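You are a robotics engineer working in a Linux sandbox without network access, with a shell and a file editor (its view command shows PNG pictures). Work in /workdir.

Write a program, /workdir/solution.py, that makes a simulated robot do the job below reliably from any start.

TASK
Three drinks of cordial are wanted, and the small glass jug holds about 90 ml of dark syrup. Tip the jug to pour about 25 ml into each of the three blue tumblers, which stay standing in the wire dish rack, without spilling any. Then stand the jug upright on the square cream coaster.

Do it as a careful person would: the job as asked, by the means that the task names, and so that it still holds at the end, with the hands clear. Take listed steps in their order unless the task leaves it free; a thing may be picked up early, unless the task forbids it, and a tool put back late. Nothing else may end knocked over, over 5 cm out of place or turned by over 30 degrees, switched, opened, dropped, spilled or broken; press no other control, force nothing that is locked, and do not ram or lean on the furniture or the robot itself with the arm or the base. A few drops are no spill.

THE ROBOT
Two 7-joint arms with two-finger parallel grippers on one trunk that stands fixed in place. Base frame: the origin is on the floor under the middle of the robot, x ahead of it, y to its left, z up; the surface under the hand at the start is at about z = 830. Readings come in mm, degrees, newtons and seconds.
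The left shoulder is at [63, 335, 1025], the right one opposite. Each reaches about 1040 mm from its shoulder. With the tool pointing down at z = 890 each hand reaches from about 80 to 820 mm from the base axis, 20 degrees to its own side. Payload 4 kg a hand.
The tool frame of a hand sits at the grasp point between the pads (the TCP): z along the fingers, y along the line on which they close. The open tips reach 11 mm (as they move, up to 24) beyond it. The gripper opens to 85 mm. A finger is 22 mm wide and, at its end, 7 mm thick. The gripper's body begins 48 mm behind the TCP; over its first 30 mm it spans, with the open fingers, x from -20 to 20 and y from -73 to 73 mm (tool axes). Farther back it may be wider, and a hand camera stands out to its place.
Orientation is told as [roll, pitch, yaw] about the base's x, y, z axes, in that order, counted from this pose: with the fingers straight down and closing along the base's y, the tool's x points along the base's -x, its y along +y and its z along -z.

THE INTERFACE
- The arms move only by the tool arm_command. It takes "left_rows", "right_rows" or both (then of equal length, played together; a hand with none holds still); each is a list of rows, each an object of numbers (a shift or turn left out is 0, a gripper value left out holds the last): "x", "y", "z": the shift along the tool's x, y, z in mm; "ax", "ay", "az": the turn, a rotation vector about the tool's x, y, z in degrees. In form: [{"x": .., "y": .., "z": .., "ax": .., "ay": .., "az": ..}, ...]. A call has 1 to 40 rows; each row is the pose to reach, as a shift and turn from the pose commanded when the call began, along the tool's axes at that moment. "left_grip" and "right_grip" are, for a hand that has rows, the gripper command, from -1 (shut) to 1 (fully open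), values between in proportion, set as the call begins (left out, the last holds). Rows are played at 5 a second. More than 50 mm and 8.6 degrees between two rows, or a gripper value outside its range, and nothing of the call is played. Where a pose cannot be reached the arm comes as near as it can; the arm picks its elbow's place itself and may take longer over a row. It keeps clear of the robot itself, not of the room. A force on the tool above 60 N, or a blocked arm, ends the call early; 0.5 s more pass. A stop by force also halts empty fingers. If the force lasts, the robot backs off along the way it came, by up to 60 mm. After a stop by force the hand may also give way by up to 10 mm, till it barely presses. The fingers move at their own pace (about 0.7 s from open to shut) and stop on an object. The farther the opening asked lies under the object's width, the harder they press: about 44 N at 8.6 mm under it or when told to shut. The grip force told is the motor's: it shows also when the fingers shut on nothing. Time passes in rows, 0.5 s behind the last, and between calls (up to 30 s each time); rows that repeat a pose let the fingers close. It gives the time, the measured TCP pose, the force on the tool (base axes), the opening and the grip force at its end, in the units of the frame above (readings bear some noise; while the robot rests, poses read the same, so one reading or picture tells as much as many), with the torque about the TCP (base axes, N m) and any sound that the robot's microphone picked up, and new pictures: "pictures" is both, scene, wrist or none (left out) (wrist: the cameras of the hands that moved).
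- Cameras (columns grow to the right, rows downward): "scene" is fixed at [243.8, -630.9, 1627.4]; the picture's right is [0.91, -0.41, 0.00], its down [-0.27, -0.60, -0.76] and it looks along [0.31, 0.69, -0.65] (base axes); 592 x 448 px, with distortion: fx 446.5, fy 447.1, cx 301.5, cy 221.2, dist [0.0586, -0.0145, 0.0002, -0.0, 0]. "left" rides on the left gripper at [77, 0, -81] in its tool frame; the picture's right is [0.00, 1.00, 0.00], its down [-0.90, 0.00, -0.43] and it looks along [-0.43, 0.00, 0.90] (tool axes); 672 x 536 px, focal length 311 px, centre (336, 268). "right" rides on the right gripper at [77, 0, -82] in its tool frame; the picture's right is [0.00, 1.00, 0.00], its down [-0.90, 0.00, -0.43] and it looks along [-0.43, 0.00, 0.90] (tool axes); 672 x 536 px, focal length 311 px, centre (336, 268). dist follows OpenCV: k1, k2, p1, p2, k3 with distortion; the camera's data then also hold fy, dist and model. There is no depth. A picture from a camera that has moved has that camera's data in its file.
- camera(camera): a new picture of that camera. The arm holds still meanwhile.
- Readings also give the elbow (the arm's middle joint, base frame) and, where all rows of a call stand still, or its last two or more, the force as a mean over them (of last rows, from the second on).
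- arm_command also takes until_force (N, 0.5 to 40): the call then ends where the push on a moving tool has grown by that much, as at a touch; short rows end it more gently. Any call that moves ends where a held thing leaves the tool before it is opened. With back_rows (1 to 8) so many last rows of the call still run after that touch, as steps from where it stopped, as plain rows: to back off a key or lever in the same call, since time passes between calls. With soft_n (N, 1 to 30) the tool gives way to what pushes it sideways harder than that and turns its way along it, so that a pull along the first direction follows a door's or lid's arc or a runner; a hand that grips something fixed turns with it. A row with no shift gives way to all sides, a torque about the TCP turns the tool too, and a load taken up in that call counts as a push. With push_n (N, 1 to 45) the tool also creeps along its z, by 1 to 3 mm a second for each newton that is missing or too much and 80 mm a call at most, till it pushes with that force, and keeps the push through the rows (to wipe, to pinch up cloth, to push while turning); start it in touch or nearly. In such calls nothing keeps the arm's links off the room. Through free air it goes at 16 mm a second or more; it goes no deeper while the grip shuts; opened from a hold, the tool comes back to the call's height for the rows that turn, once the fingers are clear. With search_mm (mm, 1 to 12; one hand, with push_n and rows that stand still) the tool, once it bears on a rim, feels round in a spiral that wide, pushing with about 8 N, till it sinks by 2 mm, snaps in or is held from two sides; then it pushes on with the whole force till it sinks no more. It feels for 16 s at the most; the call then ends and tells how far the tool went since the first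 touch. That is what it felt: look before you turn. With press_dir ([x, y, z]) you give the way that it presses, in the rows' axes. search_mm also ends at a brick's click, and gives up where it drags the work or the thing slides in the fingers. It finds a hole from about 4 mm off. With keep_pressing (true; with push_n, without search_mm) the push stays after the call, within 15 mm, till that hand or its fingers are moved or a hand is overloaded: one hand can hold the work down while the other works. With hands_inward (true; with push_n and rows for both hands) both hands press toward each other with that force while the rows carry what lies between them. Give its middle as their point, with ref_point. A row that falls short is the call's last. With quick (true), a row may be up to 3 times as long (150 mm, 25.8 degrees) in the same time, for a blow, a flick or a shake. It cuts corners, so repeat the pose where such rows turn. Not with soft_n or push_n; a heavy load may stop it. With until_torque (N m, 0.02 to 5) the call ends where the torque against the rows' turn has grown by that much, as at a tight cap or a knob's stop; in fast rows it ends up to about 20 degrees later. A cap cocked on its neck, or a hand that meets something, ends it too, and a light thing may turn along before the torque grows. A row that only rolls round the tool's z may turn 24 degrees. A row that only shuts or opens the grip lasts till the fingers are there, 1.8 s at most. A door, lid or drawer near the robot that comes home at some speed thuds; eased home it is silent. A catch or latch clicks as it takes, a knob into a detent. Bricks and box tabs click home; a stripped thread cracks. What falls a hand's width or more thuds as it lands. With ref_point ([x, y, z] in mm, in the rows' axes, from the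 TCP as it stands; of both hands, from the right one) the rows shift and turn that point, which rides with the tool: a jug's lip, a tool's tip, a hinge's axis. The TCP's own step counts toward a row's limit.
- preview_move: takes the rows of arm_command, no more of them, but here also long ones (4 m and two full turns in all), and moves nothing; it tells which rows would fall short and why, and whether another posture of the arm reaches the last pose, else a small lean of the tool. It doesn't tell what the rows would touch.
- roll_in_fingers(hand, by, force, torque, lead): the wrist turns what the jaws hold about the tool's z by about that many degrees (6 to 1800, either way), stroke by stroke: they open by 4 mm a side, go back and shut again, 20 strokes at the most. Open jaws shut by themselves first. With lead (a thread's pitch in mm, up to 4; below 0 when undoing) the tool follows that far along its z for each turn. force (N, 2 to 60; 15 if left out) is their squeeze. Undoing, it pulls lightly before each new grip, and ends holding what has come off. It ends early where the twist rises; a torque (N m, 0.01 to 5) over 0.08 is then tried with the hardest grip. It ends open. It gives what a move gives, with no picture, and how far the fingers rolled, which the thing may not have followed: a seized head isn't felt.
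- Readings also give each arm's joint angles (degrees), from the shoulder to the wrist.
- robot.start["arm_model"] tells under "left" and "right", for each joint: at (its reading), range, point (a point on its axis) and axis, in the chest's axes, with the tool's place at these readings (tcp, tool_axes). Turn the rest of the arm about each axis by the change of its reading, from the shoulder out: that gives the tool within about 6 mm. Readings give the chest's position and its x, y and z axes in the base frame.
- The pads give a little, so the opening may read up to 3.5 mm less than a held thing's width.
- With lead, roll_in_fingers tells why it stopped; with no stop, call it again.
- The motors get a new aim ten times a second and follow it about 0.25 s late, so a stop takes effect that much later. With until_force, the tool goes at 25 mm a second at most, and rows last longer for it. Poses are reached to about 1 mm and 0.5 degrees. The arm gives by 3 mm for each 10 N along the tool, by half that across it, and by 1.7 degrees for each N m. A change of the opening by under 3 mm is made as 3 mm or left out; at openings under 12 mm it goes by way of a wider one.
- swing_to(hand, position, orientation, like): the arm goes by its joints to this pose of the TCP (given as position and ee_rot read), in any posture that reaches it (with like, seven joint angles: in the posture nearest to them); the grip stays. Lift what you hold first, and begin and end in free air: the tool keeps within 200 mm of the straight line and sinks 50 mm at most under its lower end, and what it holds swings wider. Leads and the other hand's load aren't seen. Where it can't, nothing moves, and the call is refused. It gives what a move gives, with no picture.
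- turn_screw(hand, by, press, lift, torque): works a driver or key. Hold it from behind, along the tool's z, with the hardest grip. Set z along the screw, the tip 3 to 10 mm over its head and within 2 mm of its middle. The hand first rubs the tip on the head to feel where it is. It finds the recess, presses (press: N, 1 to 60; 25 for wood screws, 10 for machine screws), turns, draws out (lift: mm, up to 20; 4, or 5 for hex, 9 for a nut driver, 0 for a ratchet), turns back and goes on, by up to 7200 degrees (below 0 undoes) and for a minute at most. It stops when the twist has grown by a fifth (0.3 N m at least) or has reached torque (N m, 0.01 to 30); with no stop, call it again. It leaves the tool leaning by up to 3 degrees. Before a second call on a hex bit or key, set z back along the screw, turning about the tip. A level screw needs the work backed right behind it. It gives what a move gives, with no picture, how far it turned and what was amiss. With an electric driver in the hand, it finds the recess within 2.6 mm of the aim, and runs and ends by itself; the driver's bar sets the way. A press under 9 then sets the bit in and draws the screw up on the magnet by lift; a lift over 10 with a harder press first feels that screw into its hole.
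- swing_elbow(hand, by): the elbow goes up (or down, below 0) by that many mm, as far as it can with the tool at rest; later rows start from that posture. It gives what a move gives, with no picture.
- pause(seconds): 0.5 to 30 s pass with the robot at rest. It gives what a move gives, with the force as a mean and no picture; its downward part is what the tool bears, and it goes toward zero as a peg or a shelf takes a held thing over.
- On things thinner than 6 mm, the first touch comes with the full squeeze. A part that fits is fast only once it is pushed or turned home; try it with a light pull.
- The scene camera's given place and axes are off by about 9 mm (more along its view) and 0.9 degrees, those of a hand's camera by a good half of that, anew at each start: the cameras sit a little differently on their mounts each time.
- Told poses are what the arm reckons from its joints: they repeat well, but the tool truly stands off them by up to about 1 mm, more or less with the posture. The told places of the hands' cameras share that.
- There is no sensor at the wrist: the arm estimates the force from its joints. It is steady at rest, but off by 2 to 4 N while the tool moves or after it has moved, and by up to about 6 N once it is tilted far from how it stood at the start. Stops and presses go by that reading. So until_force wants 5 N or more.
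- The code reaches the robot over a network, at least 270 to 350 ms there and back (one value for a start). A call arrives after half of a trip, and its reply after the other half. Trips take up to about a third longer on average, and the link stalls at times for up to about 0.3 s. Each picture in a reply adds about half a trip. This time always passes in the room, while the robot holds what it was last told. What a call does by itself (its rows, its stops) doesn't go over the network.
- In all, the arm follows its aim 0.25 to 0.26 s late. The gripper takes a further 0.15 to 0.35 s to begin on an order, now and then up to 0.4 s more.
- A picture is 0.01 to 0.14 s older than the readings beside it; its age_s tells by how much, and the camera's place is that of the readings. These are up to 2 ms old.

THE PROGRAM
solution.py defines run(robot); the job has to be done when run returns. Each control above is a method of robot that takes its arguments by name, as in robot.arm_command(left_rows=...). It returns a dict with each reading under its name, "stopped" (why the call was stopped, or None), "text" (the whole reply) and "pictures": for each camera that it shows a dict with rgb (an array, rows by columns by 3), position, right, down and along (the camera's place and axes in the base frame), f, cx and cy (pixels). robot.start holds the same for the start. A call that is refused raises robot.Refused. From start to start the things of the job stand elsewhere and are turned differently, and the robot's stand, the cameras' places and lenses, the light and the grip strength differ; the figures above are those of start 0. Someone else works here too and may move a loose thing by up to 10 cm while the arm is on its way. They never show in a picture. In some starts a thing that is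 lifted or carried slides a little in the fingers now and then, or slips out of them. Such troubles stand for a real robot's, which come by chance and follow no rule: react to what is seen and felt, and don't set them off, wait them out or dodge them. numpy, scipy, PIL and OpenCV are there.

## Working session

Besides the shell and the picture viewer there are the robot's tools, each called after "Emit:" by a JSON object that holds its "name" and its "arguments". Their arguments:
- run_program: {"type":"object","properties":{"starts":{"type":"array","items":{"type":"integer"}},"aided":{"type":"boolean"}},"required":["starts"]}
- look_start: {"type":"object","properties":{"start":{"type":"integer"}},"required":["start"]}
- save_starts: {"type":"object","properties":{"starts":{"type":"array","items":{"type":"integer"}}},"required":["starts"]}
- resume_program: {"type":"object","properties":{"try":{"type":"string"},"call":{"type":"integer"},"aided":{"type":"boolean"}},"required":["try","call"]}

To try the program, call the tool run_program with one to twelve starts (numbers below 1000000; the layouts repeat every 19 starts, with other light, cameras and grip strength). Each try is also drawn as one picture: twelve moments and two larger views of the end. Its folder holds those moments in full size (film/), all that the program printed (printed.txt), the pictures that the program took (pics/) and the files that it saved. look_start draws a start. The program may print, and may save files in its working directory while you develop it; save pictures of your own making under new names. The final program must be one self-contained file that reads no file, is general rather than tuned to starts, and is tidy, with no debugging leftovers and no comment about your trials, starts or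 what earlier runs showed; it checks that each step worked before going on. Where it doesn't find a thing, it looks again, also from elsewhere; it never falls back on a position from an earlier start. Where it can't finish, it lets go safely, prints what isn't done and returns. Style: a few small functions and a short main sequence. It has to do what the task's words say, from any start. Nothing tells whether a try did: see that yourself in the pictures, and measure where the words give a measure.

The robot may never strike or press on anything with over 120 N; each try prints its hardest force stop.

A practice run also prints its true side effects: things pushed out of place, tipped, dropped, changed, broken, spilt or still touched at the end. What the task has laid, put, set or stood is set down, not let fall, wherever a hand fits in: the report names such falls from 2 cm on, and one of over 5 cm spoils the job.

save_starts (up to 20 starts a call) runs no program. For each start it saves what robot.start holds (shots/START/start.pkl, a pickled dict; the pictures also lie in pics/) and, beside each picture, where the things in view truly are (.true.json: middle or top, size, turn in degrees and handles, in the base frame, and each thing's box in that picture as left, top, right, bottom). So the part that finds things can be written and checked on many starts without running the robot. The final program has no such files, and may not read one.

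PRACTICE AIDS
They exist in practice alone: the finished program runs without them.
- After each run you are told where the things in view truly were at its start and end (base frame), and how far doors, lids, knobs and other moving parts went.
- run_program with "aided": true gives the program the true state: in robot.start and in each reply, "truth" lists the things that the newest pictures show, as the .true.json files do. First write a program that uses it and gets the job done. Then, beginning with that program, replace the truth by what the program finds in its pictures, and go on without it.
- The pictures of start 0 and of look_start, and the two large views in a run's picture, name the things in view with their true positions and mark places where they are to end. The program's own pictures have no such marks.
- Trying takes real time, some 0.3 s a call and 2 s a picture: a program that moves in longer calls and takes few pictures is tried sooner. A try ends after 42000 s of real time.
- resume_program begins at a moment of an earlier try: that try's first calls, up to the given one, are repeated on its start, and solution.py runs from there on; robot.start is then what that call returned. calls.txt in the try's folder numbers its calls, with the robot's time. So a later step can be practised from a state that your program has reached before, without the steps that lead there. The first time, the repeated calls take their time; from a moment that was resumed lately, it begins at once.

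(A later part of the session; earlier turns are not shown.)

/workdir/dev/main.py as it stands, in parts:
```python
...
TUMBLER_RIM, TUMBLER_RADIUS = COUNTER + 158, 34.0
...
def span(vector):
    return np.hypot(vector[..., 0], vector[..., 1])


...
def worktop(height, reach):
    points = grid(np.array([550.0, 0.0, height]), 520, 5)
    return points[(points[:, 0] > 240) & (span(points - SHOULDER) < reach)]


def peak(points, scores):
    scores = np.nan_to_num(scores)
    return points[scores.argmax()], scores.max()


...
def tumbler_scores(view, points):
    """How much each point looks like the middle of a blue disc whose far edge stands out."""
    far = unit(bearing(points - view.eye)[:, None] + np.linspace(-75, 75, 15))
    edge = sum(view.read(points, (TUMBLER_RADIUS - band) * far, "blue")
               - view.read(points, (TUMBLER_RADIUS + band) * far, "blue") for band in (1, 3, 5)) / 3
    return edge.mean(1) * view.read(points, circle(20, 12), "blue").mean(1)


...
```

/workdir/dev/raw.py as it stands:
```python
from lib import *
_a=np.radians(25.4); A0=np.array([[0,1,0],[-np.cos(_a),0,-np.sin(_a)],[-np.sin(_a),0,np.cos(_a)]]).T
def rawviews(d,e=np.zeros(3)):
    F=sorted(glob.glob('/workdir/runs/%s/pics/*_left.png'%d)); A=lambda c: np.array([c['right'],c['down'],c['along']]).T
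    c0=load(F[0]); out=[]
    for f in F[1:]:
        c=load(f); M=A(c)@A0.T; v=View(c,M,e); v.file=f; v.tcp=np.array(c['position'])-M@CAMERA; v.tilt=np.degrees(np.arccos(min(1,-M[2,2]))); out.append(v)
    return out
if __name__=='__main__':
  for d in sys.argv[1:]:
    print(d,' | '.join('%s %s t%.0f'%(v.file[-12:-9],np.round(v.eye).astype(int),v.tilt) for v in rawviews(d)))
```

Emit:
{"name": "run_program", "arguments": {"starts": [107,108,109,110,111,112,113]}}

```text
start 107: the program ran to its end; ended at 99 s after 43 calls; force stops 0; side effects: syrup jug is still touched; picture: runs/035_start107/film.png
truly, at the start (base frame, mm): syrup jug middle [307.0, -207.0, 870.0], turned 3.0 degrees; plastic tumbler middle [758.0, -30.0, 913.0], turned 0.0 degrees; plastic tumbler middle [758.0, -110.0, 913.0], turned 0.0 degrees; plastic tumbler middle [758.0, -190.0, 913.0], turned 0.0 degrees; pulp coaster middle [553.0, 108.0, 837.0], turned 75.0 degrees; induction hob power button middle [355.0, 65.0, 838.0], slid to -0.0 (shut 0.0, open 2.0); induction hob right up button middle [355.0, 155.0, 838.0], slid to -0.0 (shut 0.0, open 2.0); induction hob right down button middle [355.0, 195.0, 838.0], slid to -0.0 (shut 0.0, open 2.0); induction hob right zone button middle [355.0, 245.0, 838.0], slid to -0.0 (shut 0.0, open 2.0); skimmer middle [748.0, -220.0, 1369.0], turned -90.0 degrees; dish cloth middle [504.0, -152.0, 831.0], its own corners [[395.0, -13.0, 831.0], [391.0, -280.0, 831.0], [605.0, -287.0, 831.0], [609.0, -20.0, 832.0]], 100% lying open
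truly, at the end (base frame, mm): syrup jug middle [354.0, -45.0, 959.0], turned -66.0 degrees; plastic tumbler middle [758.0, -30.0, 913.0], turned 0.0 degrees; plastic tumbler middle [758.0, -110.0, 913.0], turned 0.0 degrees; plastic tumbler middle [758.0, -190.0, 913.0], turned 0.0 degrees; pulp coaster middle [553.0, 108.0, 837.0], turned 75.0 degrees; induction hob power button middle [355.0, 65.0, 838.0], slid to -0.0 (shut 0.0, open 2.0); dish cloth middle [504.0, -152.0, 831.0], its own corners [[395.0, -13.0, 831.0], [391.0, -280.0, 831.0], [605.0, -287.0, 831.0], [609.0, -20.0, 832.0]], 100% lying open; induction hob right up button middle [355.0, 155.0, 838.0], slid to -0.0 (shut 0.0, open 2.0); induction hob right down button middle [355.0, 195.0, 838.0], slid to -0.0 (shut 0.0, open 2.0); induction hob right zone button middle [355.0, 245.0, 838.0], slid to -0.0 (shut 0.0, open 2.0); chopstick pot middle [668.0, -130.0, 903.0], turned 0.0 degrees; wooden spatula middle [752.0, -329.0, 1331.0], turned -90.0 degrees; dish rack middle [718.0, -150.0, 892.0], turned -90.0 degrees; steel cup middle [698.0, -270.0, 888.0], turned 0.0 degrees
truly, parts that move: induction hob power button slides from 0 (shut) to 2 (open) mm: -0 at the start, -0 to -0 on the way, -0 at the end; induction hob right up button slides from 0 (shut) to 2 (open) mm: -0 at the start, -0 to -0 on the way, -0 at the end; induction hob right down button slides from 0 (shut) to 2 (open) mm: -0 at the start, -0 to -0 on the way, -0 at the end; induction hob right zone button slides from 0 (shut) to 2 (open) mm: -0 at the start, -0 to -0 on the way, -0 at the end; chopstick drawer slides from 0 (shut) to 351 (open) mm: 0 at the start, 0 to 0 on the way, 0 at the end; bowl drawer slides from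 0 (shut) to 351 (open) mm: 0 at the start, 0 to 0 on the way, 0 at the end; kettle lid turns from 0 (shut) to 82 (open) degrees: -0 at the start, -0 to -0 on the way, -0 at the end; induction hob left up button slides from 0 (shut) to 2 (open) mm: -0 at the start, -0 to -0 on the way, -0 at the end
Setback: the tumblers could not be found
Stopped: stopped in row 19 (left hand): the held thing left the tool; the commanded pose is now the measured one
Not done: 3 drinks are still to pour; the jug was not seen standing on the coaster.

start 108: the program ran to its end; ended at 130 s after 50 calls; force stops 0; side effects: none; picture: runs/035_start108/film.png
truly, at the start (base frame, mm): syrup jug middle [300.0, -244.0, 870.0], turned -167.0 degrees; plastic tumbler middle [758.0, -30.0, 913.0], turned 0.0 degrees; plastic tumbler middle [758.0, -110.0, 913.0], turned 0.0 degrees; plastic tumbler middle [758.0, -190.0, 913.0], turned 0.0 degrees; pulp coaster middle [634.0, 192.0, 837.0], turned -122.0 degrees; induction hob power button middle [355.0, 65.0, 838.0], slid to -0.0 (shut 0.0, open 2.0); induction hob right up button middle [355.0, 155.0, 838.0], slid to -0.0 (shut 0.0, open 2.0); induction hob right down button middle [355.0, 195.0, 838.0], slid to -0.0 (shut 0.0, open 2.0); induction hob right zone button middle [355.0, 245.0, 838.0], slid to -0.0 (shut 0.0, open 2.0); dish cloth middle [504.0, -152.0, 831.0], its own corners [[395.0, -13.0, 831.0], [391.0, -280.0, 831.0], [605.0, -287.0, 831.0], [609.0, -20.0, 832.0]], 100% lying open; skimmer middle [748.0, -220.0, 1369.0], turned -90.0 degrees
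truly, at the end (base frame, mm): syrup jug middle [634.0, 201.0, 878.0], turned -12.0 degrees; plastic tumbler middle [758.0, -30.0, 913.0], turned 0.0 degrees; plastic tumbler middle [758.0, -110.0, 913.0], turned 0.0 degrees; plastic tumbler middle [758.0, -190.0, 913.0], turned 0.0 degrees; pulp coaster middle [634.0, 192.0, 837.0], turned -122.0 degrees; induction hob power button middle [355.0, 65.0, 838.0], slid to -0.0 (shut 0.0, open 2.0); induction hob left zone button middle [355.0, 515.0, 838.0], slid to -0.0 (shut 0.0, open 2.0); wooden spatula middle [752.0, -329.0, 1331.0], turned -90.0 degrees; chopstick pot middle [668.0, -130.0, 903.0], turned 0.0 degrees; dish cloth middle [504.0, -152.0, 831.0], its own corners [[395.0, -13.0, 831.0], [391.0, -280.0, 831.0], [605.0, -287.0, 831.0], [609.0, -20.0, 832.0]], 100% lying open
truly, parts that move: induction hob power button slides from 0 (shut) to 2 (open) mm: -0 at the start, -0 to -0 on the way, -0 at the end; induction hob right up button slides from 0 (shut) to 2 (open) mm: -0 at the start, -0 to -0 on the way, -0 at the end; induction hob right down button slides from 0 (shut) to 2 (open) mm: -0 at the start, -0 to -0 on the way, -0 at the end; induction hob right zone button slides from 0 (shut) to 2 (open) mm: -0 at the start, -0 to -0 on the way, -0 at the end; chopstick drawer slides from 0 (shut) to 351 (open) mm: 0 at the start, 0 to 0 on the way, 0 at the end; bowl drawer slides from 0 (shut) to 351 (open) mm: 0 at the start, 0 to 0 on the way, 0 at the end; kettle lid turns from 0 (shut) to 82 (open) degrees: -0 at the start, -0 to -0 on the way, -0 at the end; induction hob left up button slides from 0 (shut) to 2 (open) mm: -0 at the start, -0 to -0 on the way, -0 at the end

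start 109: the program ran to its end; ended at 130 s after 50 calls; force stops 0; side effects: none; picture: runs/035_start109/film.png
truly, at the start (base frame, mm): syrup jug middle [369.0, -255.0, 870.0], turned -144.0 degrees; plastic tumbler middle [808.0, -30.0, 913.0], turned 0.0 degrees; plastic tumbler middle [808.0, -110.0, 913.0], turned 0.0 degrees; plastic tumbler middle [808.0, -190.0, 913.0], turned 0.0 degrees; pulp coaster middle [629.0, 188.0, 837.0], turned -132.0 degrees; induction hob right up button middle [405.0, 155.0, 838.0], slid to -0.0 (shut 0.0, open 2.0); induction hob right down button middle [405.0, 195.0, 838.0], slid to -0.0 (shut 0.0, open 2.0); induction hob power button middle [405.0, 65.0, 838.0], slid to -0.0 (shut 0.0, open 2.0); induction hob right zone button middle [405.0, 245.0, 838.0], slid to -0.0 (shut 0.0, open 2.0)
truly, at the end (base frame, mm): syrup jug middle [639.0, 195.0, 878.0], turned -47.0 degrees; plastic tumbler middle [808.0, -30.0, 913.0], turned 0.0 degrees; plastic tumbler middle [808.0, -110.0, 913.0], turned 0.0 degrees; plastic tumbler middle [808.0, -190.0, 913.0], turned 0.0 degrees; pulp coaster middle [629.0, 188.0, 837.0], turned -133.0 degrees; induction hob right zone button middle [405.0, 245.0, 838.0], slid to -0.0 (shut 0.0, open 2.0); induction hob right down button middle [405.0, 195.0, 838.0], slid to -0.0 (shut 0.0, open 2.0); induction hob right up button middle [405.0, 155.0, 838.0], slid to -0.0 (shut 0.0, open 2.0); induction hob power button middle [405.0, 65.0, 838.0], slid to -0.0 (shut 0.0, open 2.0); induction hob left up button middle [405.0, 425.0, 838.0], slid to -0.0 (shut 0.0, open 2.0); induction hob left down button middle [405.0, 465.0, 838.0], slid to -0.0 (shut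 0.0, open 2.0); induction hob left zone button middle [405.0, 515.0, 838.0], slid to -0.0 (shut 0.0, open 2.0); wooden spatula middle [802.0, -329.0, 1331.0], turned -90.0 degrees; dish cloth middle [554.0, -152.0, 831.0], its own corners [[445.0, -13.0, 831.0], [441.0, -280.0, 831.0], [655.0, -287.0, 831.0], [659.0, -20.0, 832.0]], 100% lying open
truly, parts that move: induction hob right up button slides from 0 (shut) to 2 (open) mm: -0 at the start, -0 to -0 on the way, -0 at the end; induction hob right down button slides from 0 (shut) to 2 (open) mm: -0 at the start, -0 to -0 on the way, -0 at the end; induction hob power button slides from 0 (shut) to 2 (open) mm: -0 at the start, -0 to -0 on the way, -0 at the end; induction hob right zone button slides from 0 (shut) to 2 (open) mm: -0 at the start, -0 to -0 on the way, -0 at the end; chopstick drawer slides from 0 (shut) to 351 (open) mm: 0 at the start, 0 to 0 on the way, 0 at the end; bowl drawer slides from 0 (shut) to 351 (open) mm: 0 at the start, 0 to 0 on the way, 0 at the end; kettle lid turns from 0 (shut) to 82 (open) degrees: -0 at the start, -0 to -0 on the way, -0 at the end; induction hob left up button slides from 0 (shut) to 2 (open) mm: -0 at the start, -0 to -0 on the way, -0 at the end

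start 110: the program ran to its end; ended at 134 s after 50 calls; force stops 0; side effects: none; picture: runs/035_start110/film.png
truly, at the start (base frame, mm): syrup jug middle [318.0, -57.0, 870.0], turned 144.0 degrees; plastic tumbler middle [758.0, -30.0, 913.0], turned 0.0 degrees; plastic tumbler middle [758.0, -110.0, 913.0], turned 0.0 degrees; plastic tumbler middle [758.0, -190.0, 913.0], turned 0.0 degrees; pulp coaster middle [650.0, 116.0, 837.0], turned 11.0 degrees; induction hob power button middle [355.0, 65.0, 838.0], slid to -0.0 (shut 0.0, open 2.0); induction hob right up button middle [355.0, 155.0, 838.0], slid to -0.0 (shut 0.0, open 2.0); induction hob right down button middle [355.0, 195.0, 838.0], slid to -0.0 (shut 0.0, open 2.0); induction hob right zone button middle [355.0, 245.0, 838.0], slid to -0.0 (shut 0.0, open 2.0); dish cloth middle [504.0, -152.0, 831.0], its own corners [[395.0, -13.0, 831.0], [391.0, -280.0, 831.0], [605.0, -287.0, 831.0], [609.0, -20.0, 832.0]], 100% lying open; skimmer middle [748.0, -220.0, 1369.0], turned -90.0 degrees; chopstick pot middle [668.0, -130.0, 903.0], turned 0.0 degrees
truly, at the end (base frame, mm): syrup jug middle [658.0, 126.0, 878.0], turned -30.0 degrees; plastic tumbler middle [758.0, -30.0, 913.0], turned 0.0 degrees; plastic tumbler middle [758.0, -110.0, 913.0], turned 0.0 degrees; plastic tumbler middle [758.0, -190.0, 913.0], turned 0.0 degrees; pulp coaster middle [650.0, 116.0, 837.0], turned 11.0 degrees; induction hob left up button middle [355.0, 425.0, 838.0], slid to -0.0 (shut 0.0, open 2.0); chopstick pot middle [668.0, -130.0, 903.0], turned 0.0 degrees; dish cloth middle [504.0, -152.0, 831.0], its own corners [[395.0, -13.0, 831.0], [391.0, -280.0,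 831.0], [605.0, -287.0, 831.0], [609.0, -20.0, 832.0]], 100% lying open; induction hob left down button middle [355.0, 465.0, 838.0], slid to -0.0 (shut 0.0, open 2.0); wooden spatula middle [752.0, -329.0, 1331.0], turned -90.0 degrees; kitchen tap middle [750.0, -622.0, 986.0], turned to -0.0 degrees (shut 0.0, open 28.0); induction hob left zone button middle [355.0, 515.0, 838.0], slid to -0.0 (shut 0.0, open 2.0); chopstick drawer middle [441.0, -110.0, 710.0], slid to 0.0 (shut 0.0, open 351.0); dish rack middle [718.0, -150.0, 892.0], turned -90.0 degrees
truly, parts that move: induction hob power button slides from 0 (shut) to 2 (open) mm: -0 at the start, -0 to -0 on the way, -0 at the end; induction hob right up button slides from 0 (shut) to 2 (open) mm: -0 at the start, -0 to -0 on the way, -0 at the end; induction hob right down button slides from 0 (shut) to 2 (open) mm: -0 at the start, -0 to -0 on the way, -0 at the end; induction hob right zone button slides from 0 (shut) to 2 (open) mm: -0 at the start, -0 to -0 on the way, -0 at the end; kitchen tap turns from 0 (shut) to 28 (open) degrees: -0 at the start, -0 to -0 on the way, -0 at the end; chopstick drawer slides from 0 (shut) to 351 (open) mm: 0 at the start, 0 to 0 on the way, 0 at the end; bowl drawer slides from 0 (shut) to 351 (open) mm: 0 at the start, 0 to 0 on the way, 0 at the end; kettle lid turns from 0 (shut) to 82 (open) degrees: -0 at the start, -0 to -0 on the way, -0 at the end

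start 111: the program ran to its end; ended at 131 s after 50 calls; force stops 0; side effects: none; picture: runs/035_start111/film.png
truly, at the start (base frame, mm): syrup jug middle [332.0, -1.0, 870.0], turned 54.0 degrees; plastic tumbler middle [758.0, 20.0, 913.0], turned 0.0 degrees; plastic tumbler middle [758.0, -60.0, 913.0], turned 0.0 degrees; plastic tumbler middle [758.0, -140.0, 913.0], turned 0.0 degrees; pulp coaster middle [598.0, 312.0, 837.0], turned -131.0 degrees; induction hob power button middle [355.0, 115.0, 838.0], slid to -0.0 (shut 0.0, open 2.0); induction hob right up button middle [355.0, 205.0, 838.0], slid to -0.0 (shut 0.0, open 2.0); induction hob right down button middle [355.0, 245.0, 838.0], slid to -0.0 (shut 0.0, open 2.0); induction hob right zone button middle [355.0, 295.0, 838.0], slid to -0.0 (shut 0.0, open 2.0); skimmer middle [748.0, -170.0, 1369.0], turned -90.0 degrees; dish cloth middle [504.0, -102.0, 831.0], its own corners [[395.0, 37.0, 831.0], [391.0, -230.0, 831.0], [605.0, -237.0, 831.0], [609.0, 30.0, 832.0]], 100% lying open; wooden spatula middle [752.0, -279.0, 1331.0], turned -90.0 degrees
truly, at the end (base frame, mm): syrup jug middle [604.0, 323.0, 878.0], turned -30.0 degrees; plastic tumbler middle [758.0, 20.0, 913.0], turned 0.0 degrees; plastic tumbler middle [758.0, -60.0, 913.0], turned 0.0 degrees; plastic tumbler middle [758.0, -140.0, 913.0], turned 0.0 degrees; pulp coaster middle [598.0, 312.0, 837.0], turned -131.0 degrees; induction hob right zone button middle [355.0, 295.0, 838.0], slid to -0.0 (shut 0.0, open 2.0); induction hob left up button middle [355.0, 475.0, 838.0], slid to -0.0 (shut 0.0, open 2.0); induction hob right down button middle [355.0, 245.0, 838.0], slid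 to -0.0 (shut 0.0, open 2.0); induction hob left down button middle [355.0, 515.0, 838.0], slid to -0.0 (shut 0.0, open 2.0); induction hob right up button middle [355.0, 205.0, 838.0], slid to -0.0 (shut 0.0, open 2.0); induction hob left zone button middle [355.0, 565.0, 838.0], slid to -0.0 (shut 0.0, open 2.0); induction hob power button middle [355.0, 115.0, 838.0], slid to -0.0 (shut 0.0, open 2.0); kitchen tap middle [750.0, -572.0, 986.0], turned to -0.0 degrees (shut 0.0, open 28.0); wooden spatula middle [752.0, -279.0, 1331.0], turned -90.0 degrees
truly, parts that move: induction hob power button slides from 0 (shut) to 2 (open) mm: -0 at the start, -0 to -0 on the way, -0 at the end; induction hob right up button slides from 0 (shut) to 2 (open) mm: -0 at the start, -0 to -0 on the way, -0 at the end; induction hob right down button slides from 0 (shut) to 2 (open) mm: -0 at the start, -0 to -0 on the way, -0 at the end; induction hob right zone button slides from 0 (shut) to 2 (open) mm: -0 at the start, -0 to -0 on the way, -0 at the end; kitchen tap turns from 0 (shut) to 28 (open) degrees: -0 at the start, -0 to -0 on the way, -0 at the end; chopstick drawer slides from 0 (shut) to 351 (open) mm: 0 at the start, 0 to 0 on the way, 0 at the end; bowl drawer slides from 0 (shut) to 351 (open) mm: 0 at the start, 0 to 0 on the way, 0 at the end; kettle lid turns from 0 (shut) to 82 (open) degrees: -0 at the start, -0 to -0 on the way, -0 at the end

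start 112: the program ran to its end; ended at 127 s after 50 calls; force stops 0; side effects: none; picture: runs/035_start112/film.png
truly, at the start (base frame, mm): syrup jug middle [355.0, -130.0, 870.0], turned 31.0 degrees; plastic tumbler middle [808.0, 20.0, 913.0], turned 0.0 degrees; plastic tumbler middle [808.0, -60.0, 913.0], turned 0.0 degrees; plastic tumbler middle [808.0, -140.0, 913.0], turned 0.0 degrees; pulp coaster middle [644.0, 156.0, 837.0], turned -97.0 degrees; induction hob power button middle [405.0, 115.0, 838.0], slid to -0.0 (shut 0.0, open 2.0); induction hob right up button middle [405.0, 205.0, 838.0], slid to -0.0 (shut 0.0, open 2.0); induction hob right down button middle [405.0, 245.0, 838.0], slid to -0.0 (shut 0.0, open 2.0); induction hob right zone button middle [405.0, 295.0, 838.0], slid to -0.0 (shut 0.0, open 2.0); dish cloth middle [554.0, -102.0, 831.0], its own corners [[445.0, 37.0, 831.0], [441.0, -230.0, 831.0], [655.0, -237.0, 831.0], [659.0, 30.0, 832.0]], 100% lying open
truly, at the end (base frame, mm): syrup jug middle [651.0, 166.0, 878.0], turned -29.0 degrees; plastic tumbler middle [808.0, 20.0, 913.0], turned 0.0 degrees; plastic tumbler middle [808.0, -60.0, 913.0], turned 0.0 degrees; plastic tumbler middle [808.0, -140.0, 913.0], turned 0.0 degrees; pulp coaster middle [644.0, 156.0, 837.0], turned -97.0 degrees; induction hob right up button middle [405.0, 205.0, 838.0], slid to -0.0 (shut 0.0, open 2.0); induction hob right down button middle [405.0, 245.0, 838.0], slid to -0.0 (shut 0.0, open 2.0); induction hob power button middle [405.0, 115.0, 838.0], slid to -0.0 (shut 0.0, open 2.0); dish cloth middle [554.0, -102.0, 831.0], its own corners [[445.0, 37.0, 831.0], [441.0, -230.0, 831.0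], [655.0, -237.0, 831.0], [659.0, 30.0, 832.0]], 100% lying open; chopstick pot middle [718.0, -80.0, 903.0], turned 0.0 degrees; chopstick drawer middle [491.0, -60.0, 710.0], slid to 0.0 (shut 0.0, open 351.0); kitchen tap middle [800.0, -572.0, 986.0], turned to -0.0 degrees (shut 0.0, open 28.0)
truly, parts that move: induction hob power button slides from 0 (shut) to 2 (open) mm: -0 at the start, -0 to -0 on the way, -0 at the end; induction hob right up button slides from 0 (shut) to 2 (open) mm: -0 at the start, -0 to -0 on the way, -0 at the end; induction hob right down button slides from 0 (shut) to 2 (open) mm: -0 at the start, -0 to -0 on the way, -0 at the end; induction hob right zone button slides from 0 (shut) to 2 (open) mm: -0 at the start, -0 to -0 on the way, -0 at the end; kitchen tap turns from 0 (shut) to 28 (open) degrees: -0 at the start, -0 to -0 on the way, -0 at the end; chopstick drawer slides from 0 (shut) to 351 (open) mm: 0 at the start, 0 to 0 on the way, 0 at the end; bowl drawer slides from 0 (shut) to 351 (open) mm: 0 at the start, 0 to 0 on the way, 0 at the end; kettle lid turns from 0 (shut) to 82 (open) degrees: -0 at the start, -0 to -0 on the way, -0 at the end

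start 113: the program ran to its end; ended at 42 s after 20 calls; force stops 0; side effects: syrup jug is still touched; picture: runs/035_start113/film.png
truly, at the start (base frame, mm): syrup jug middle [334.0, -206.0, 870.0], turned 85.0 degrees; plastic tumbler middle [758.0, -30.0, 913.0], turned 0.0 degrees; plastic tumbler middle [758.0, -110.0, 913.0], turned 0.0 degrees; plastic tumbler middle [758.0, -190.0, 913.0], turned 0.0 degrees; pulp coaster middle [490.0, 167.0, 837.0], turned -68.0 degrees; induction hob power button middle [355.0, 65.0, 838.0], slid to -0.0 (shut 0.0, open 2.0); induction hob right up button middle [355.0, 155.0, 838.0], slid to -0.0 (shut 0.0, open 2.0); induction hob right down button middle [355.0, 195.0, 838.0], slid to -0.0 (shut 0.0, open 2.0); induction hob right zone button middle [355.0, 245.0, 838.0], slid to -0.0 (shut 0.0, open 2.0); dish cloth middle [504.0, -152.0, 831.0], its own corners [[395.0, -13.0, 831.0], [391.0, -280.0, 831.0], [605.0, -287.0, 831.0], [609.0, -20.0, 832.0]], 100% lying open; skimmer middle [748.0, -220.0, 1369.0], turned -90.0 degrees; chopstick pot middle [668.0, -130.0, 903.0], turned 0.0 degrees
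truly, at the end (base frame, mm): syrup jug middle [344.0, -205.0, 871.0], turned 79.0 degrees; plastic tumbler middle [758.0, -30.0, 913.0], turned 0.0 degrees; plastic tumbler middle [758.0, -110.0, 913.0], turned 0.0 degrees; plastic tumbler middle [758.0, -190.0, 913.0], turned 0.0 degrees; pulp coaster middle [490.0, 167.0, 837.0], turned -68.0 degrees; dish cloth middle [504.0, -152.0, 831.0], its own corners [[395.0, -13.0, 831.0], [391.0, -280.0, 831.0], [605.0, -287.0, 831.0], [609.0, -20.0, 832.0]], 100% lying open; induction hob power button middle [355.0, 65.0, 838.0], slid to -0.0 (shut 0.0, open 2.0); chopstick pot middle [668.0, -130.0, 903.0], turned 0.0 degrees; steel cup middle [698.0, -270.0, 888.0], turned 0.0 degrees; induction hob right up button middle [355.0, 155.0, 838.0], slid to -0.0 (shut 0.0, open 2.0); dish rack middle [718.0, -150.0, 892.0], turned -90.0 degrees; wooden spatula middle [752.0, -329.0, 1331.0], turned -90.0 degrees; kitchen tap middle [750.0, -622.0, 986.0], turned to -0.0 degrees (shut 0.0, open 28.0); induction hob right down button middle [355.0, 195.0, 838.0], slid to -0.0 (shut 0.0, open 2.0)
truly, parts that move: induction hob power button slides from 0 (shut) to 2 (open) mm: -0 at the start, -0 to -0 on the way, -0 at the end; induction hob right up button slides from 0 (shut) to 2 (open) mm: -0 at the start, -0 to -0 on the way, -0 at the end; induction hob right down button slides from 0 (shut) to 2 (open) mm: -0 at the start, -0 to -0 on the way, -0 at the end; induction hob right zone button slides from 0 (shut) to 2 (open) mm: -0 at the start, -0 to -0 on the way, -0 at the end; kitchen tap turns from 0 (shut) to 28 (open) degrees: -0 at the start, -0 to -0 on the way, -0 at the end; chopstick drawer slides from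 0 (shut) to 351 (open) mm: 0 at the start, 0 to 0 on the way, 0 at the end; bowl drawer slides from 0 (shut) to 351 (open) mm: 0 at the start, 0 to 0 on the way, 0 at the end
Setback: stopped in row 6 (left hand): the held thing left the tool; the commanded pose is now the measured one
Stopped: the jug met something on its way down
Not done: 3 drinks are still to pour; the jug was not seen standing on the coaster.
```

```bash
cd /workdir/runs; ls 035_start113 035_start113/pics 035_start113/film; cat 035_start113/calls.txt | cut -c1-420; echo; ls 035_start107/pics; cat 035_start107/calls.txt | cut -c1-300
```

```text
035_start113:
calls.txt
film
film.png
pics
printed.txt
solution.py

035_start113/film:
00_0s.png
01_8s.png
02_8s.png
03_16s.png
04_23s.png
05_23s.png
06_30s.png
07_30s.png
08_36s.png
09_42s.png
10_42s.png
11_42s.png

035_start113/pics:
000_left.json
000_left.png
000_right.json
000_right.png
000_scene.json
000_scene.png
005_left.json
005_left.png
007_left.json
007_left.png
010_left.json
010_left.png
012_left.json
012_left.png
015_left.json
015_left.png
1 2.6 s swing_to
2 4.3 s swing_to
3 8.0 s arm_command
4 8.3 s camera
5 11.9 s arm_command
6 12.3 s camera
7 15.6 s arm_command
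8 15.9 s camera
9 17.7 s arm_command
10 17.9 s camera
11 23.4 s arm_command
12 23.6 s camera
13 27.5 s arm_command
14 29.6 s arm_command
15 31.6 s arm_command
16 33.5 s arm_command
17 35.5 s arm_command
18 37.5 s arm_command
19 40.1 s arm_command
20 42.0 s arm_command

000_left.json
000_left.png
000_right.json
000_right.png
000_scene.json
000_scene.png
005_left.json
005_left.png
007_left.json
007_left.png
010_left.json
010_left.png
012_left.json
012_left.png
015_left.json
015_left.png
025_left.json
025_left.png
032_left.json
032_left.png
039_left.json
039_left.png
044_left.json
044_left.png
047_left.json
047_left.png
049_left.json
049_left.png
052_left.json
052_left.png
054_left.json
054_left.png
1 2.5 s swing_to
2 4.2 s swing_to
3 7.9 s arm_command
4 8.2 s camera
5 11.8 s arm_command
6 12.1 s camera
7 15.5 s arm_command
8 15.8 s camera
9 17.6 s arm_command
10 17.9 s camera
11 25.7 s arm_command
12 26.0 s camera
13 29.9 s arm_command
14 31.9 s arm_command
15 35.1 s arm_command
16 37.1 s arm_command
17 41.1 s arm_command
18 44.9 s arm_command
19 45.2 s camera
20 48.1 s arm_command
21 50.7 s arm_command
22 52.3 s arm_command
23 56.4 s arm_command
24 56.7 s camera
25 59.6 s arm_command
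26 62.3 s arm_command
27 64.3 s arm_command
28 68.4 s arm_command
29 68.8 s camera
30 71.7 s arm_command
31 74.3 s arm_command
32 76.7 s arm_command
33 77.0 s camera
34 80.5 s arm_command
35 80.8 s camera
36 84.1 s arm_command
37 84.5 s camera
38 89.3 s arm_command
39 89.6 s camera
40 92.5 s arm_command
41 92.8 s camera
42 94.7 s arm_command
43 99.2 s arm_command
```

View /workdir/runs/035_start113/film.png

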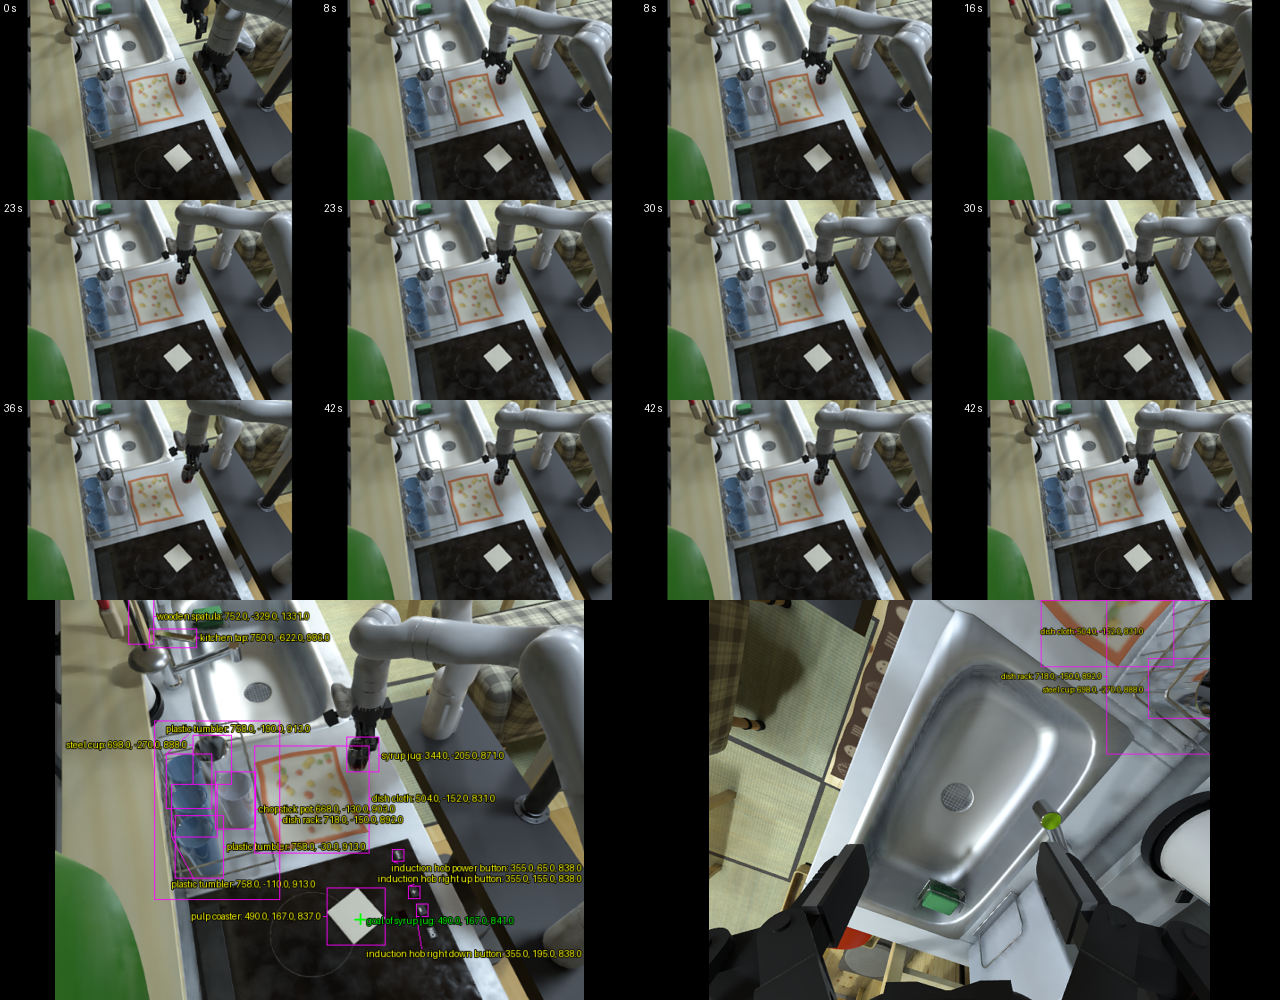

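View /workdir/runs/035_start107/film.png

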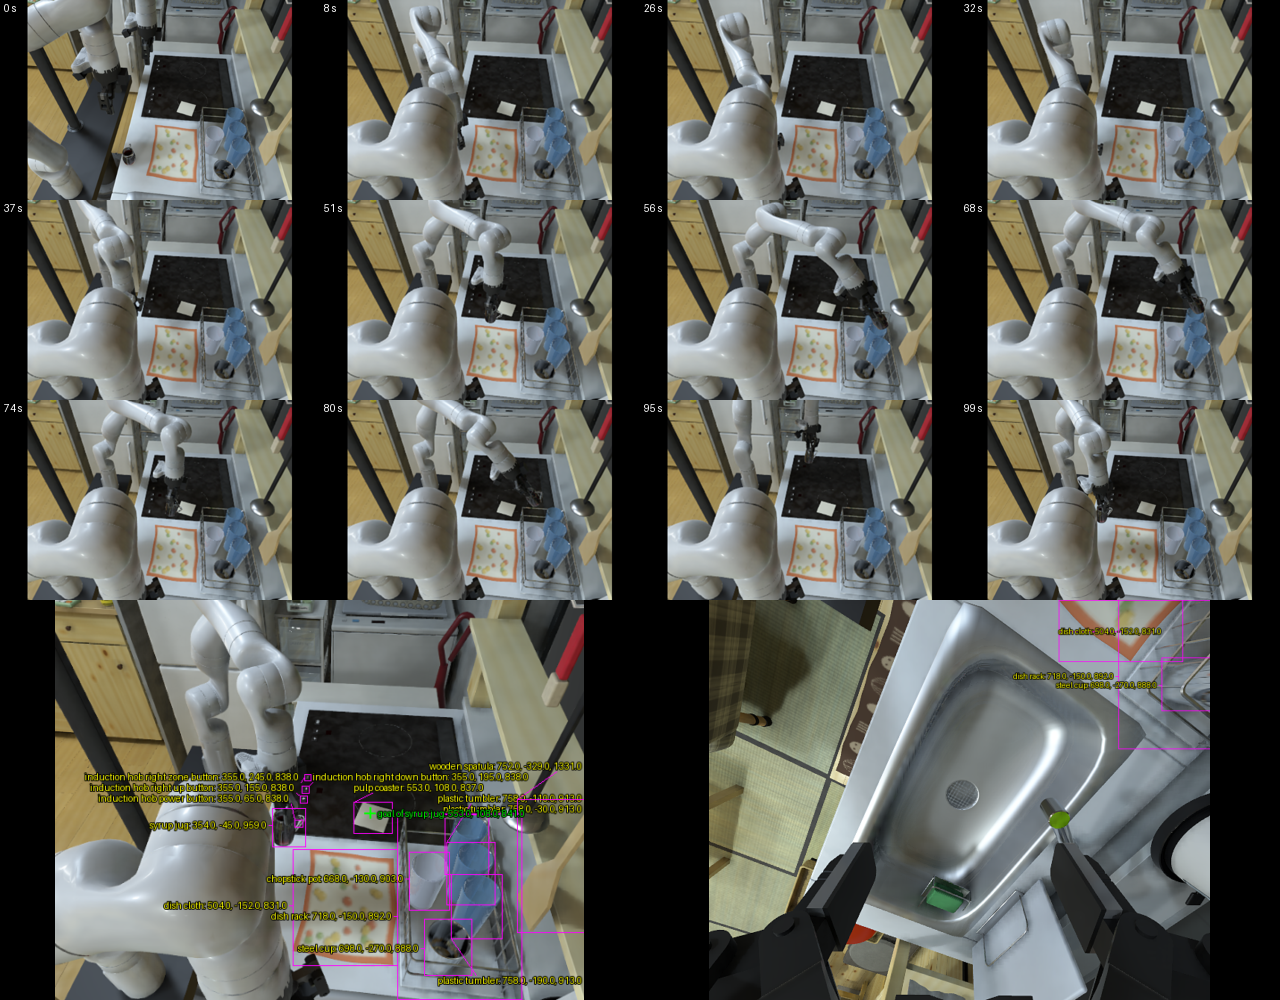

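```bash
cd /workdir; python3 - <<'E'
import cv2,numpy as np
I=[cv2.imread('runs/035_start107/pics/%s_left.png'%n) for n in ('015','025','032','039','047','054')]
I=[cv2.resize(i,None,fx=.75,fy=.75,interpolation=cv2.INTER_AREA) for i in I]
cv2.imwrite('/tmp/m.png',np.vstack([np.hstack(I[:3]),np.hstack(I[3:])]))
E
cd dev; cat > t31.py <<'E'
from raw import *
V=rawviews('035_start107')
for v in V[5:8]:
    pts=worktop(TUMBLER_RIM,1000); sc=np.nan_to_num(tumbler_scores(v,pts)); o=[]
    for _ in range(4):
        r,s=peak(pts,sc); sc[span(pts-r)<68]=0; o.append('%s %.2f'%(r[:2],s))
    t=np.log(v.picture['rgb'].astype(float)+8); t=t[...,2]-t[...,0]
    print(v.file[-12:],o,'median tint',np.median(t).round(2))
E
python3 t31.py
```

```text
025_left.png ['[ 750. -180.] 0.89', '[750. -30.] 0.82', '[ 750. -105.] 0.53', '[680. -45.] 0.03'] median tint 0.08
032_left.png ['[750. -35.] 0.83', '[ 750. -185.] 0.81', '[ 745. -105.] 0.36', '[685. -65.] 0.04'] median tint 0.08
039_left.png ['[ 750. -180.] 0.84', '[ 750. -105.] 0.63', '[750. -30.] 0.28', '[685. -70.] 0.04'] median tint 0.08
```

View /tmp/m.png

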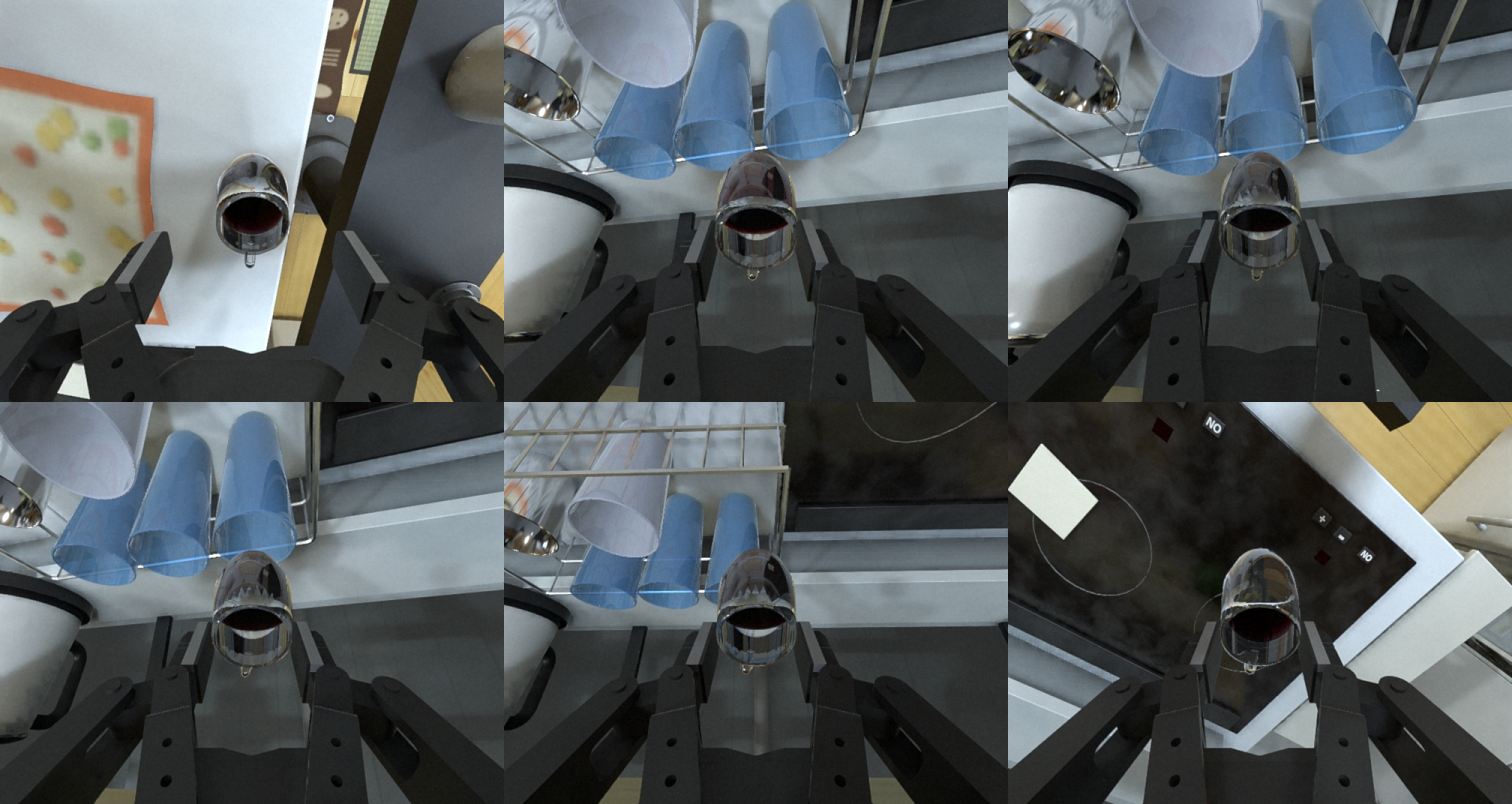

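```bash
cd /workdir; ls runs/035_start108/pics | grep left.png | tr '\n' ' '; python3 - <<'E'
import cv2,numpy as np
F=['runs/035_start108/pics/025_left.png']+['runs/035_start107/pics/%s_left.png'%n for n in ('025','032','039','044','047','049','052','054')]
I=[cv2.imread(f)[130:450,240:430] for f in F]
cv2.imwrite('/tmp/m.png',np.hstack(I))
E
cat > solution.py <<'E'
def run(robot):
    print({k:v for k,v in robot.start.items() if k in ('text',)})
    r=robot.camera(camera='left'); 
    import cv2; cv2.imwrite('now.png',r['pictures']['left']['rgb'][:,:,::-1])
    print([t for t in r.get('truth') or [] if t['name']=='syrup jug'])
E
```

```text
000_left.png 005_left.png 007_left.png 010_left.png 012_left.png 015_left.png 025_left.png 028_left.png 032_left.png 035_left.png 039_left.png 042_left.png 046_left.png 053_left.png 057_left.png 063_left.png 
```

View /tmp/m.png

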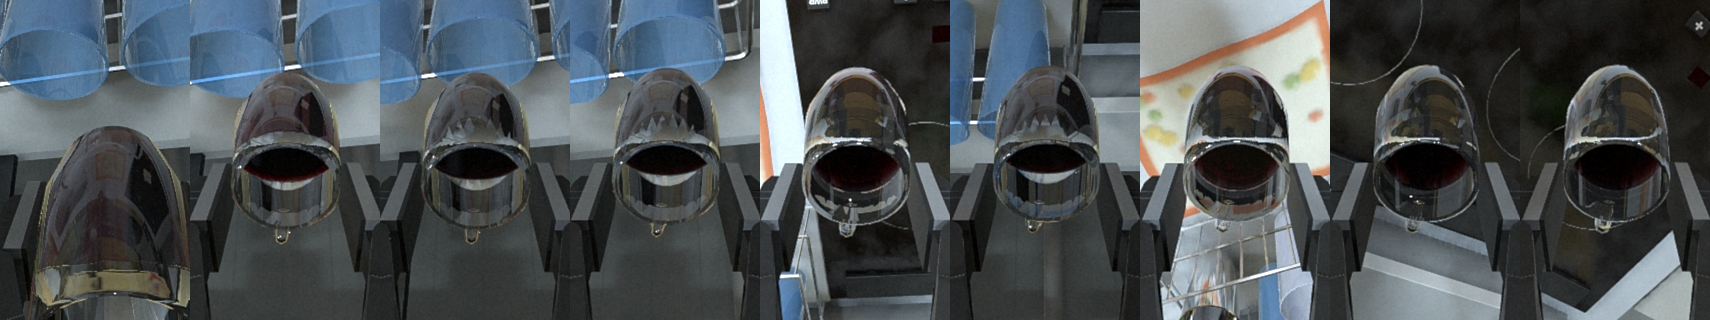

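Emit:
{"name": "resume_program", "arguments": {"try": "035_start113", "call": 15, "aided": true}}

```text
start 113: the program ran to its end; ended at 32 s after 1 calls; force stops 0; side effects: syrup jug is still touched; picture: runs/036_start113/film.png
truly, at the start (base frame, mm): syrup jug middle [334.0, -206.0, 870.0], turned 85.0 degrees; plastic tumbler middle [758.0, -30.0, 913.0], turned 0.0 degrees; plastic tumbler middle [758.0, -110.0, 913.0], turned 0.0 degrees; plastic tumbler middle [758.0, -190.0, 913.0], turned 0.0 degrees; pulp coaster middle [490.0, 167.0, 837.0], turned -68.0 degrees; induction hob power button middle [355.0, 65.0, 838.0], slid to -0.0 (shut 0.0, open 2.0); induction hob right up button middle [355.0, 155.0, 838.0], slid to -0.0 (shut 0.0, open 2.0); induction hob right down button middle [355.0, 195.0, 838.0], slid to -0.0 (shut 0.0, open 2.0); induction hob right zone button middle [355.0, 245.0, 838.0], slid to -0.0 (shut 0.0, open 2.0); dish cloth middle [504.0, -152.0, 831.0], its own corners [[395.0, -13.0, 831.0], [391.0, -280.0, 831.0], [605.0, -287.0, 831.0], [609.0, -20.0, 832.0]], 100% lying open; skimmer middle [748.0, -220.0, 1369.0], turned -90.0 degrees; chopstick pot middle [668.0, -130.0, 903.0], turned 0.0 degrees
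truly, at the end (base frame, mm): syrup jug middle [344.0, -206.0, 888.0], turned 81.0 degrees; plastic tumbler middle [758.0, -30.0, 913.0], turned 0.0 degrees; plastic tumbler middle [758.0, -110.0, 913.0], turned 0.0 degrees; plastic tumbler middle [758.0, -190.0, 913.0], turned 0.0 degrees; pulp coaster middle [490.0, 167.0, 837.0], turned -68.0 degrees; dish cloth middle [504.0, -152.0, 831.0], its own corners [[395.0, -13.0, 831.0], [391.0, -280.0, 831.0], [605.0, -287.0, 831.0], [609.0, -20.0, 832.0]], 100% lying open; induction hob power button middle [355.0, 65.0, 838.0], slid to -0.0 (shut 0.0, open 2.0); chopstick pot middle [668.0, -130.0, 903.0], turned 0.0 degrees; steel cup middle [698.0, -270.0, 888.0], turned 0.0 degrees; induction hob right up button middle [355.0, 155.0, 838.0], slid to -0.0 (shut 0.0, open 2.0); dish rack middle [718.0, -150.0, 892.0], turned -90.0 degrees; wooden spatula middle [752.0, -329.0, 1331.0], turned -90.0 degrees; kitchen tap middle [750.0, -622.0, 986.0], turned to -0.0 degrees (shut 0.0, open 28.0); induction hob right down button middle [355.0, 195.0, 838.0], slid to -0.0 (shut 0.0, open 2.0)
truly, parts that move: induction hob power button slides from 0 (shut) to 2 (open) mm: -0 at the start, -0 to -0 on the way, -0 at the end; induction hob right up button slides from 0 (shut) to 2 (open) mm: -0 at the start, -0 to -0 on the way, -0 at the end; induction hob right down button slides from 0 (shut) to 2 (open) mm: -0 at the start, -0 to -0 on the way, -0 at the end; induction hob right zone button slides from 0 (shut) to 2 (open) mm: -0 at the start, -0 to -0 on the way, -0 at the end; kitchen tap turns from 0 (shut) to 28 (open) degrees: -0 at the start, -0 to -0 on the way, -0 at the end; chopstick drawer slides from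 0 (shut) to 351 (open) mm: 0 at the start, 0 to 0 on the way, 0 at the end; bowl drawer slides from 0 (shut) to 351 (open) mm: 0 at the start, 0 to 0 on the way, 0 at the end
{'text': "clock: 31.6\nleft_position: [348.9, -206.7, 934.2]\nleft_ee_rot: [0.1, 0.1, 176.0]\nleft_ft_force: [-0.8, -1.6, -3.2]\nleft_ft_torque: [0.28, 0.16, 0.1]\nleft_opening: 46.8\nleft_finger_force: 18.5\nleft_joint angles: [73.0, 47.2, 26.4, 58.1, -19.4, 78.4, -46.4]\nleft_elbow: [156.9, 35.2, 1309.0]\nright_position: [419.8, -520.1, 1200.0]\nright_ee_rot: [0.0, 0.0, -59.9]\nright_ft_force: [1.7, -0.3, 1.5]\nright_ft_torque: [0.06, 0.29, 0.2]\nright_opening: 85.3\nright_finger_force: 0.1\nright_joint angles: [-5.1, 14.8, 33.9, 62.8, -8.4, 104.6, 156.1]\nright_elbow: [170.0, -346.0, 1430.9]\nleft joints allow a turn about the tool's z of: [250.0, -140.0]\nchest position: [-0.0, -0.1, 1024.9]\nchest axes: [[1.0, 0.0, 0.0], [0.0, 1.0, 0.0], [0.0, 0.0, 1.0]]\nstopped in row 6 (left hand): the held thing left the tool; the commanded pose is now the measured one"}
[{'name': 'syrup jug', 'centre': [345.0, -206.0, 888.0], 'size': [56.0, 79.0, 80.0], 'yaw': 81.0, 'tilt': 1, 'foot_top_z': [848.0, 929.0]}]
```

Emit:
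{"name": "resume_program", "arguments": {"try": "035_start107", "call": 15, "aided": true}}

```text
start 107: the program ran to its end; ended at 36 s after 1 calls; force stops 0; side effects: syrup jug is still touched; picture: runs/037_start107/film.png
truly, at the start (base frame, mm): syrup jug middle [307.0, -207.0, 870.0], turned 3.0 degrees; plastic tumbler middle [758.0, -30.0, 913.0], turned 0.0 degrees; plastic tumbler middle [758.0, -110.0, 913.0], turned 0.0 degrees; plastic tumbler middle [758.0, -190.0, 913.0], turned 0.0 degrees; pulp coaster middle [553.0, 108.0, 837.0], turned 75.0 degrees; induction hob power button middle [355.0, 65.0, 838.0], slid to -0.0 (shut 0.0, open 2.0); induction hob right up button middle [355.0, 155.0, 838.0], slid to -0.0 (shut 0.0, open 2.0); induction hob right down button middle [355.0, 195.0, 838.0], slid to -0.0 (shut 0.0, open 2.0); induction hob right zone button middle [355.0, 245.0, 838.0], slid to -0.0 (shut 0.0, open 2.0); skimmer middle [748.0, -220.0, 1369.0], turned -90.0 degrees; dish cloth middle [504.0, -152.0, 831.0], its own corners [[395.0, -13.0, 831.0], [391.0, -280.0, 831.0], [605.0, -287.0, 831.0], [609.0, -20.0, 832.0]], 100% lying open
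truly, at the end (base frame, mm): syrup jug middle [308.0, -209.0, 961.0], turned 5.0 degrees; plastic tumbler middle [758.0, -30.0, 913.0], turned 0.0 degrees; plastic tumbler middle [758.0, -110.0, 913.0], turned 0.0 degrees; plastic tumbler middle [758.0, -190.0, 913.0], turned 0.0 degrees; pulp coaster middle [553.0, 108.0, 837.0], turned 75.0 degrees; dish cloth middle [504.0, -152.0, 831.0], its own corners [[395.0, -13.0, 831.0], [391.0, -280.0, 831.0], [605.0, -287.0, 831.0], [609.0, -20.0, 832.0]], 100% lying open; induction hob power button middle [355.0, 65.0, 838.0], slid to -0.0 (shut 0.0, open 2.0); chopstick pot middle [668.0, -130.0, 903.0], turned 0.0 degrees; wooden spatula middle [752.0, -329.0, 1331.0], turned -90.0 degrees; steel cup middle [698.0, -270.0, 888.0], turned 0.0 degrees; induction hob right up button middle [355.0, 155.0, 838.0], slid to -0.0 (shut 0.0, open 2.0); dish rack middle [718.0, -150.0, 892.0], turned -90.0 degrees
truly, parts that move: induction hob power button slides from 0 (shut) to 2 (open) mm: -0 at the start, -0 to -0 on the way, -0 at the end; induction hob right up button slides from 0 (shut) to 2 (open) mm: -0 at the start, -0 to -0 on the way, -0 at the end; induction hob right down button slides from 0 (shut) to 2 (open) mm: -0 at the start, -0 to -0 on the way, -0 at the end; induction hob right zone button slides from 0 (shut) to 2 (open) mm: -0 at the start, -0 to -0 on the way, -0 at the end; chopstick drawer slides from 0 (shut) to 351 (open) mm: 0 at the start, 0 to 0 on the way, 0 at the end; bowl drawer slides from 0 (shut) to 351 (open) mm: 0 at the start, 0 to 0 on the way, 0 at the end
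{'text': "clock: 35.1\nleft_position: [307.7, -220.4, 1010.7]\nleft_ee_rot: [-0.1, 0.1, 96.2]\nleft_ft_force: [-0.5, -1.4, -2.7]\nleft_ft_torque: [0.22, 0.02, -0.03]\nleft_opening: 46.5\nleft_finger_force: 17.5\nleft_joint angles: [69.0, 43.2, 8.4, 49.0, -5.7, 88.0, 21.2]\nleft_elbow: [168.8, 61.9, 1330.9]\nright_position: [420.1, -519.5, 1199.8]\nright_ee_rot: [0.1, -0.2, -59.9]\nright_ft_force: [-0.2, 0.1, 0.5]\nright_ft_torque: [-0.01, 0.05, -0.12]\nright_opening: 85.1\nright_finger_force: 0.1\nright_joint angles: [106.7, -35.4, 82.6, 63.8, 39.6, 115.1, 113.8]\nright_elbow: [138.9, -555.1, 1371.0]\nleft joints allow a turn about the tool's z of: [170.0, -210.0]\nchest position: [-0.2, -0.0, 1024.8]\nchest axes: [[1.0, 0.0, 0.0], [0.0, 1.0, 0.0], [0.0, 0.0, 1.0]]"}
[{'name': 'syrup jug', 'centre': [308.0, -209.0, 961.0], 'size': [56.0, 79.0, 80.0], 'yaw': 5.0, 'tilt': 2, 'foot_top_z': [920.0, 1002.0]}]
```

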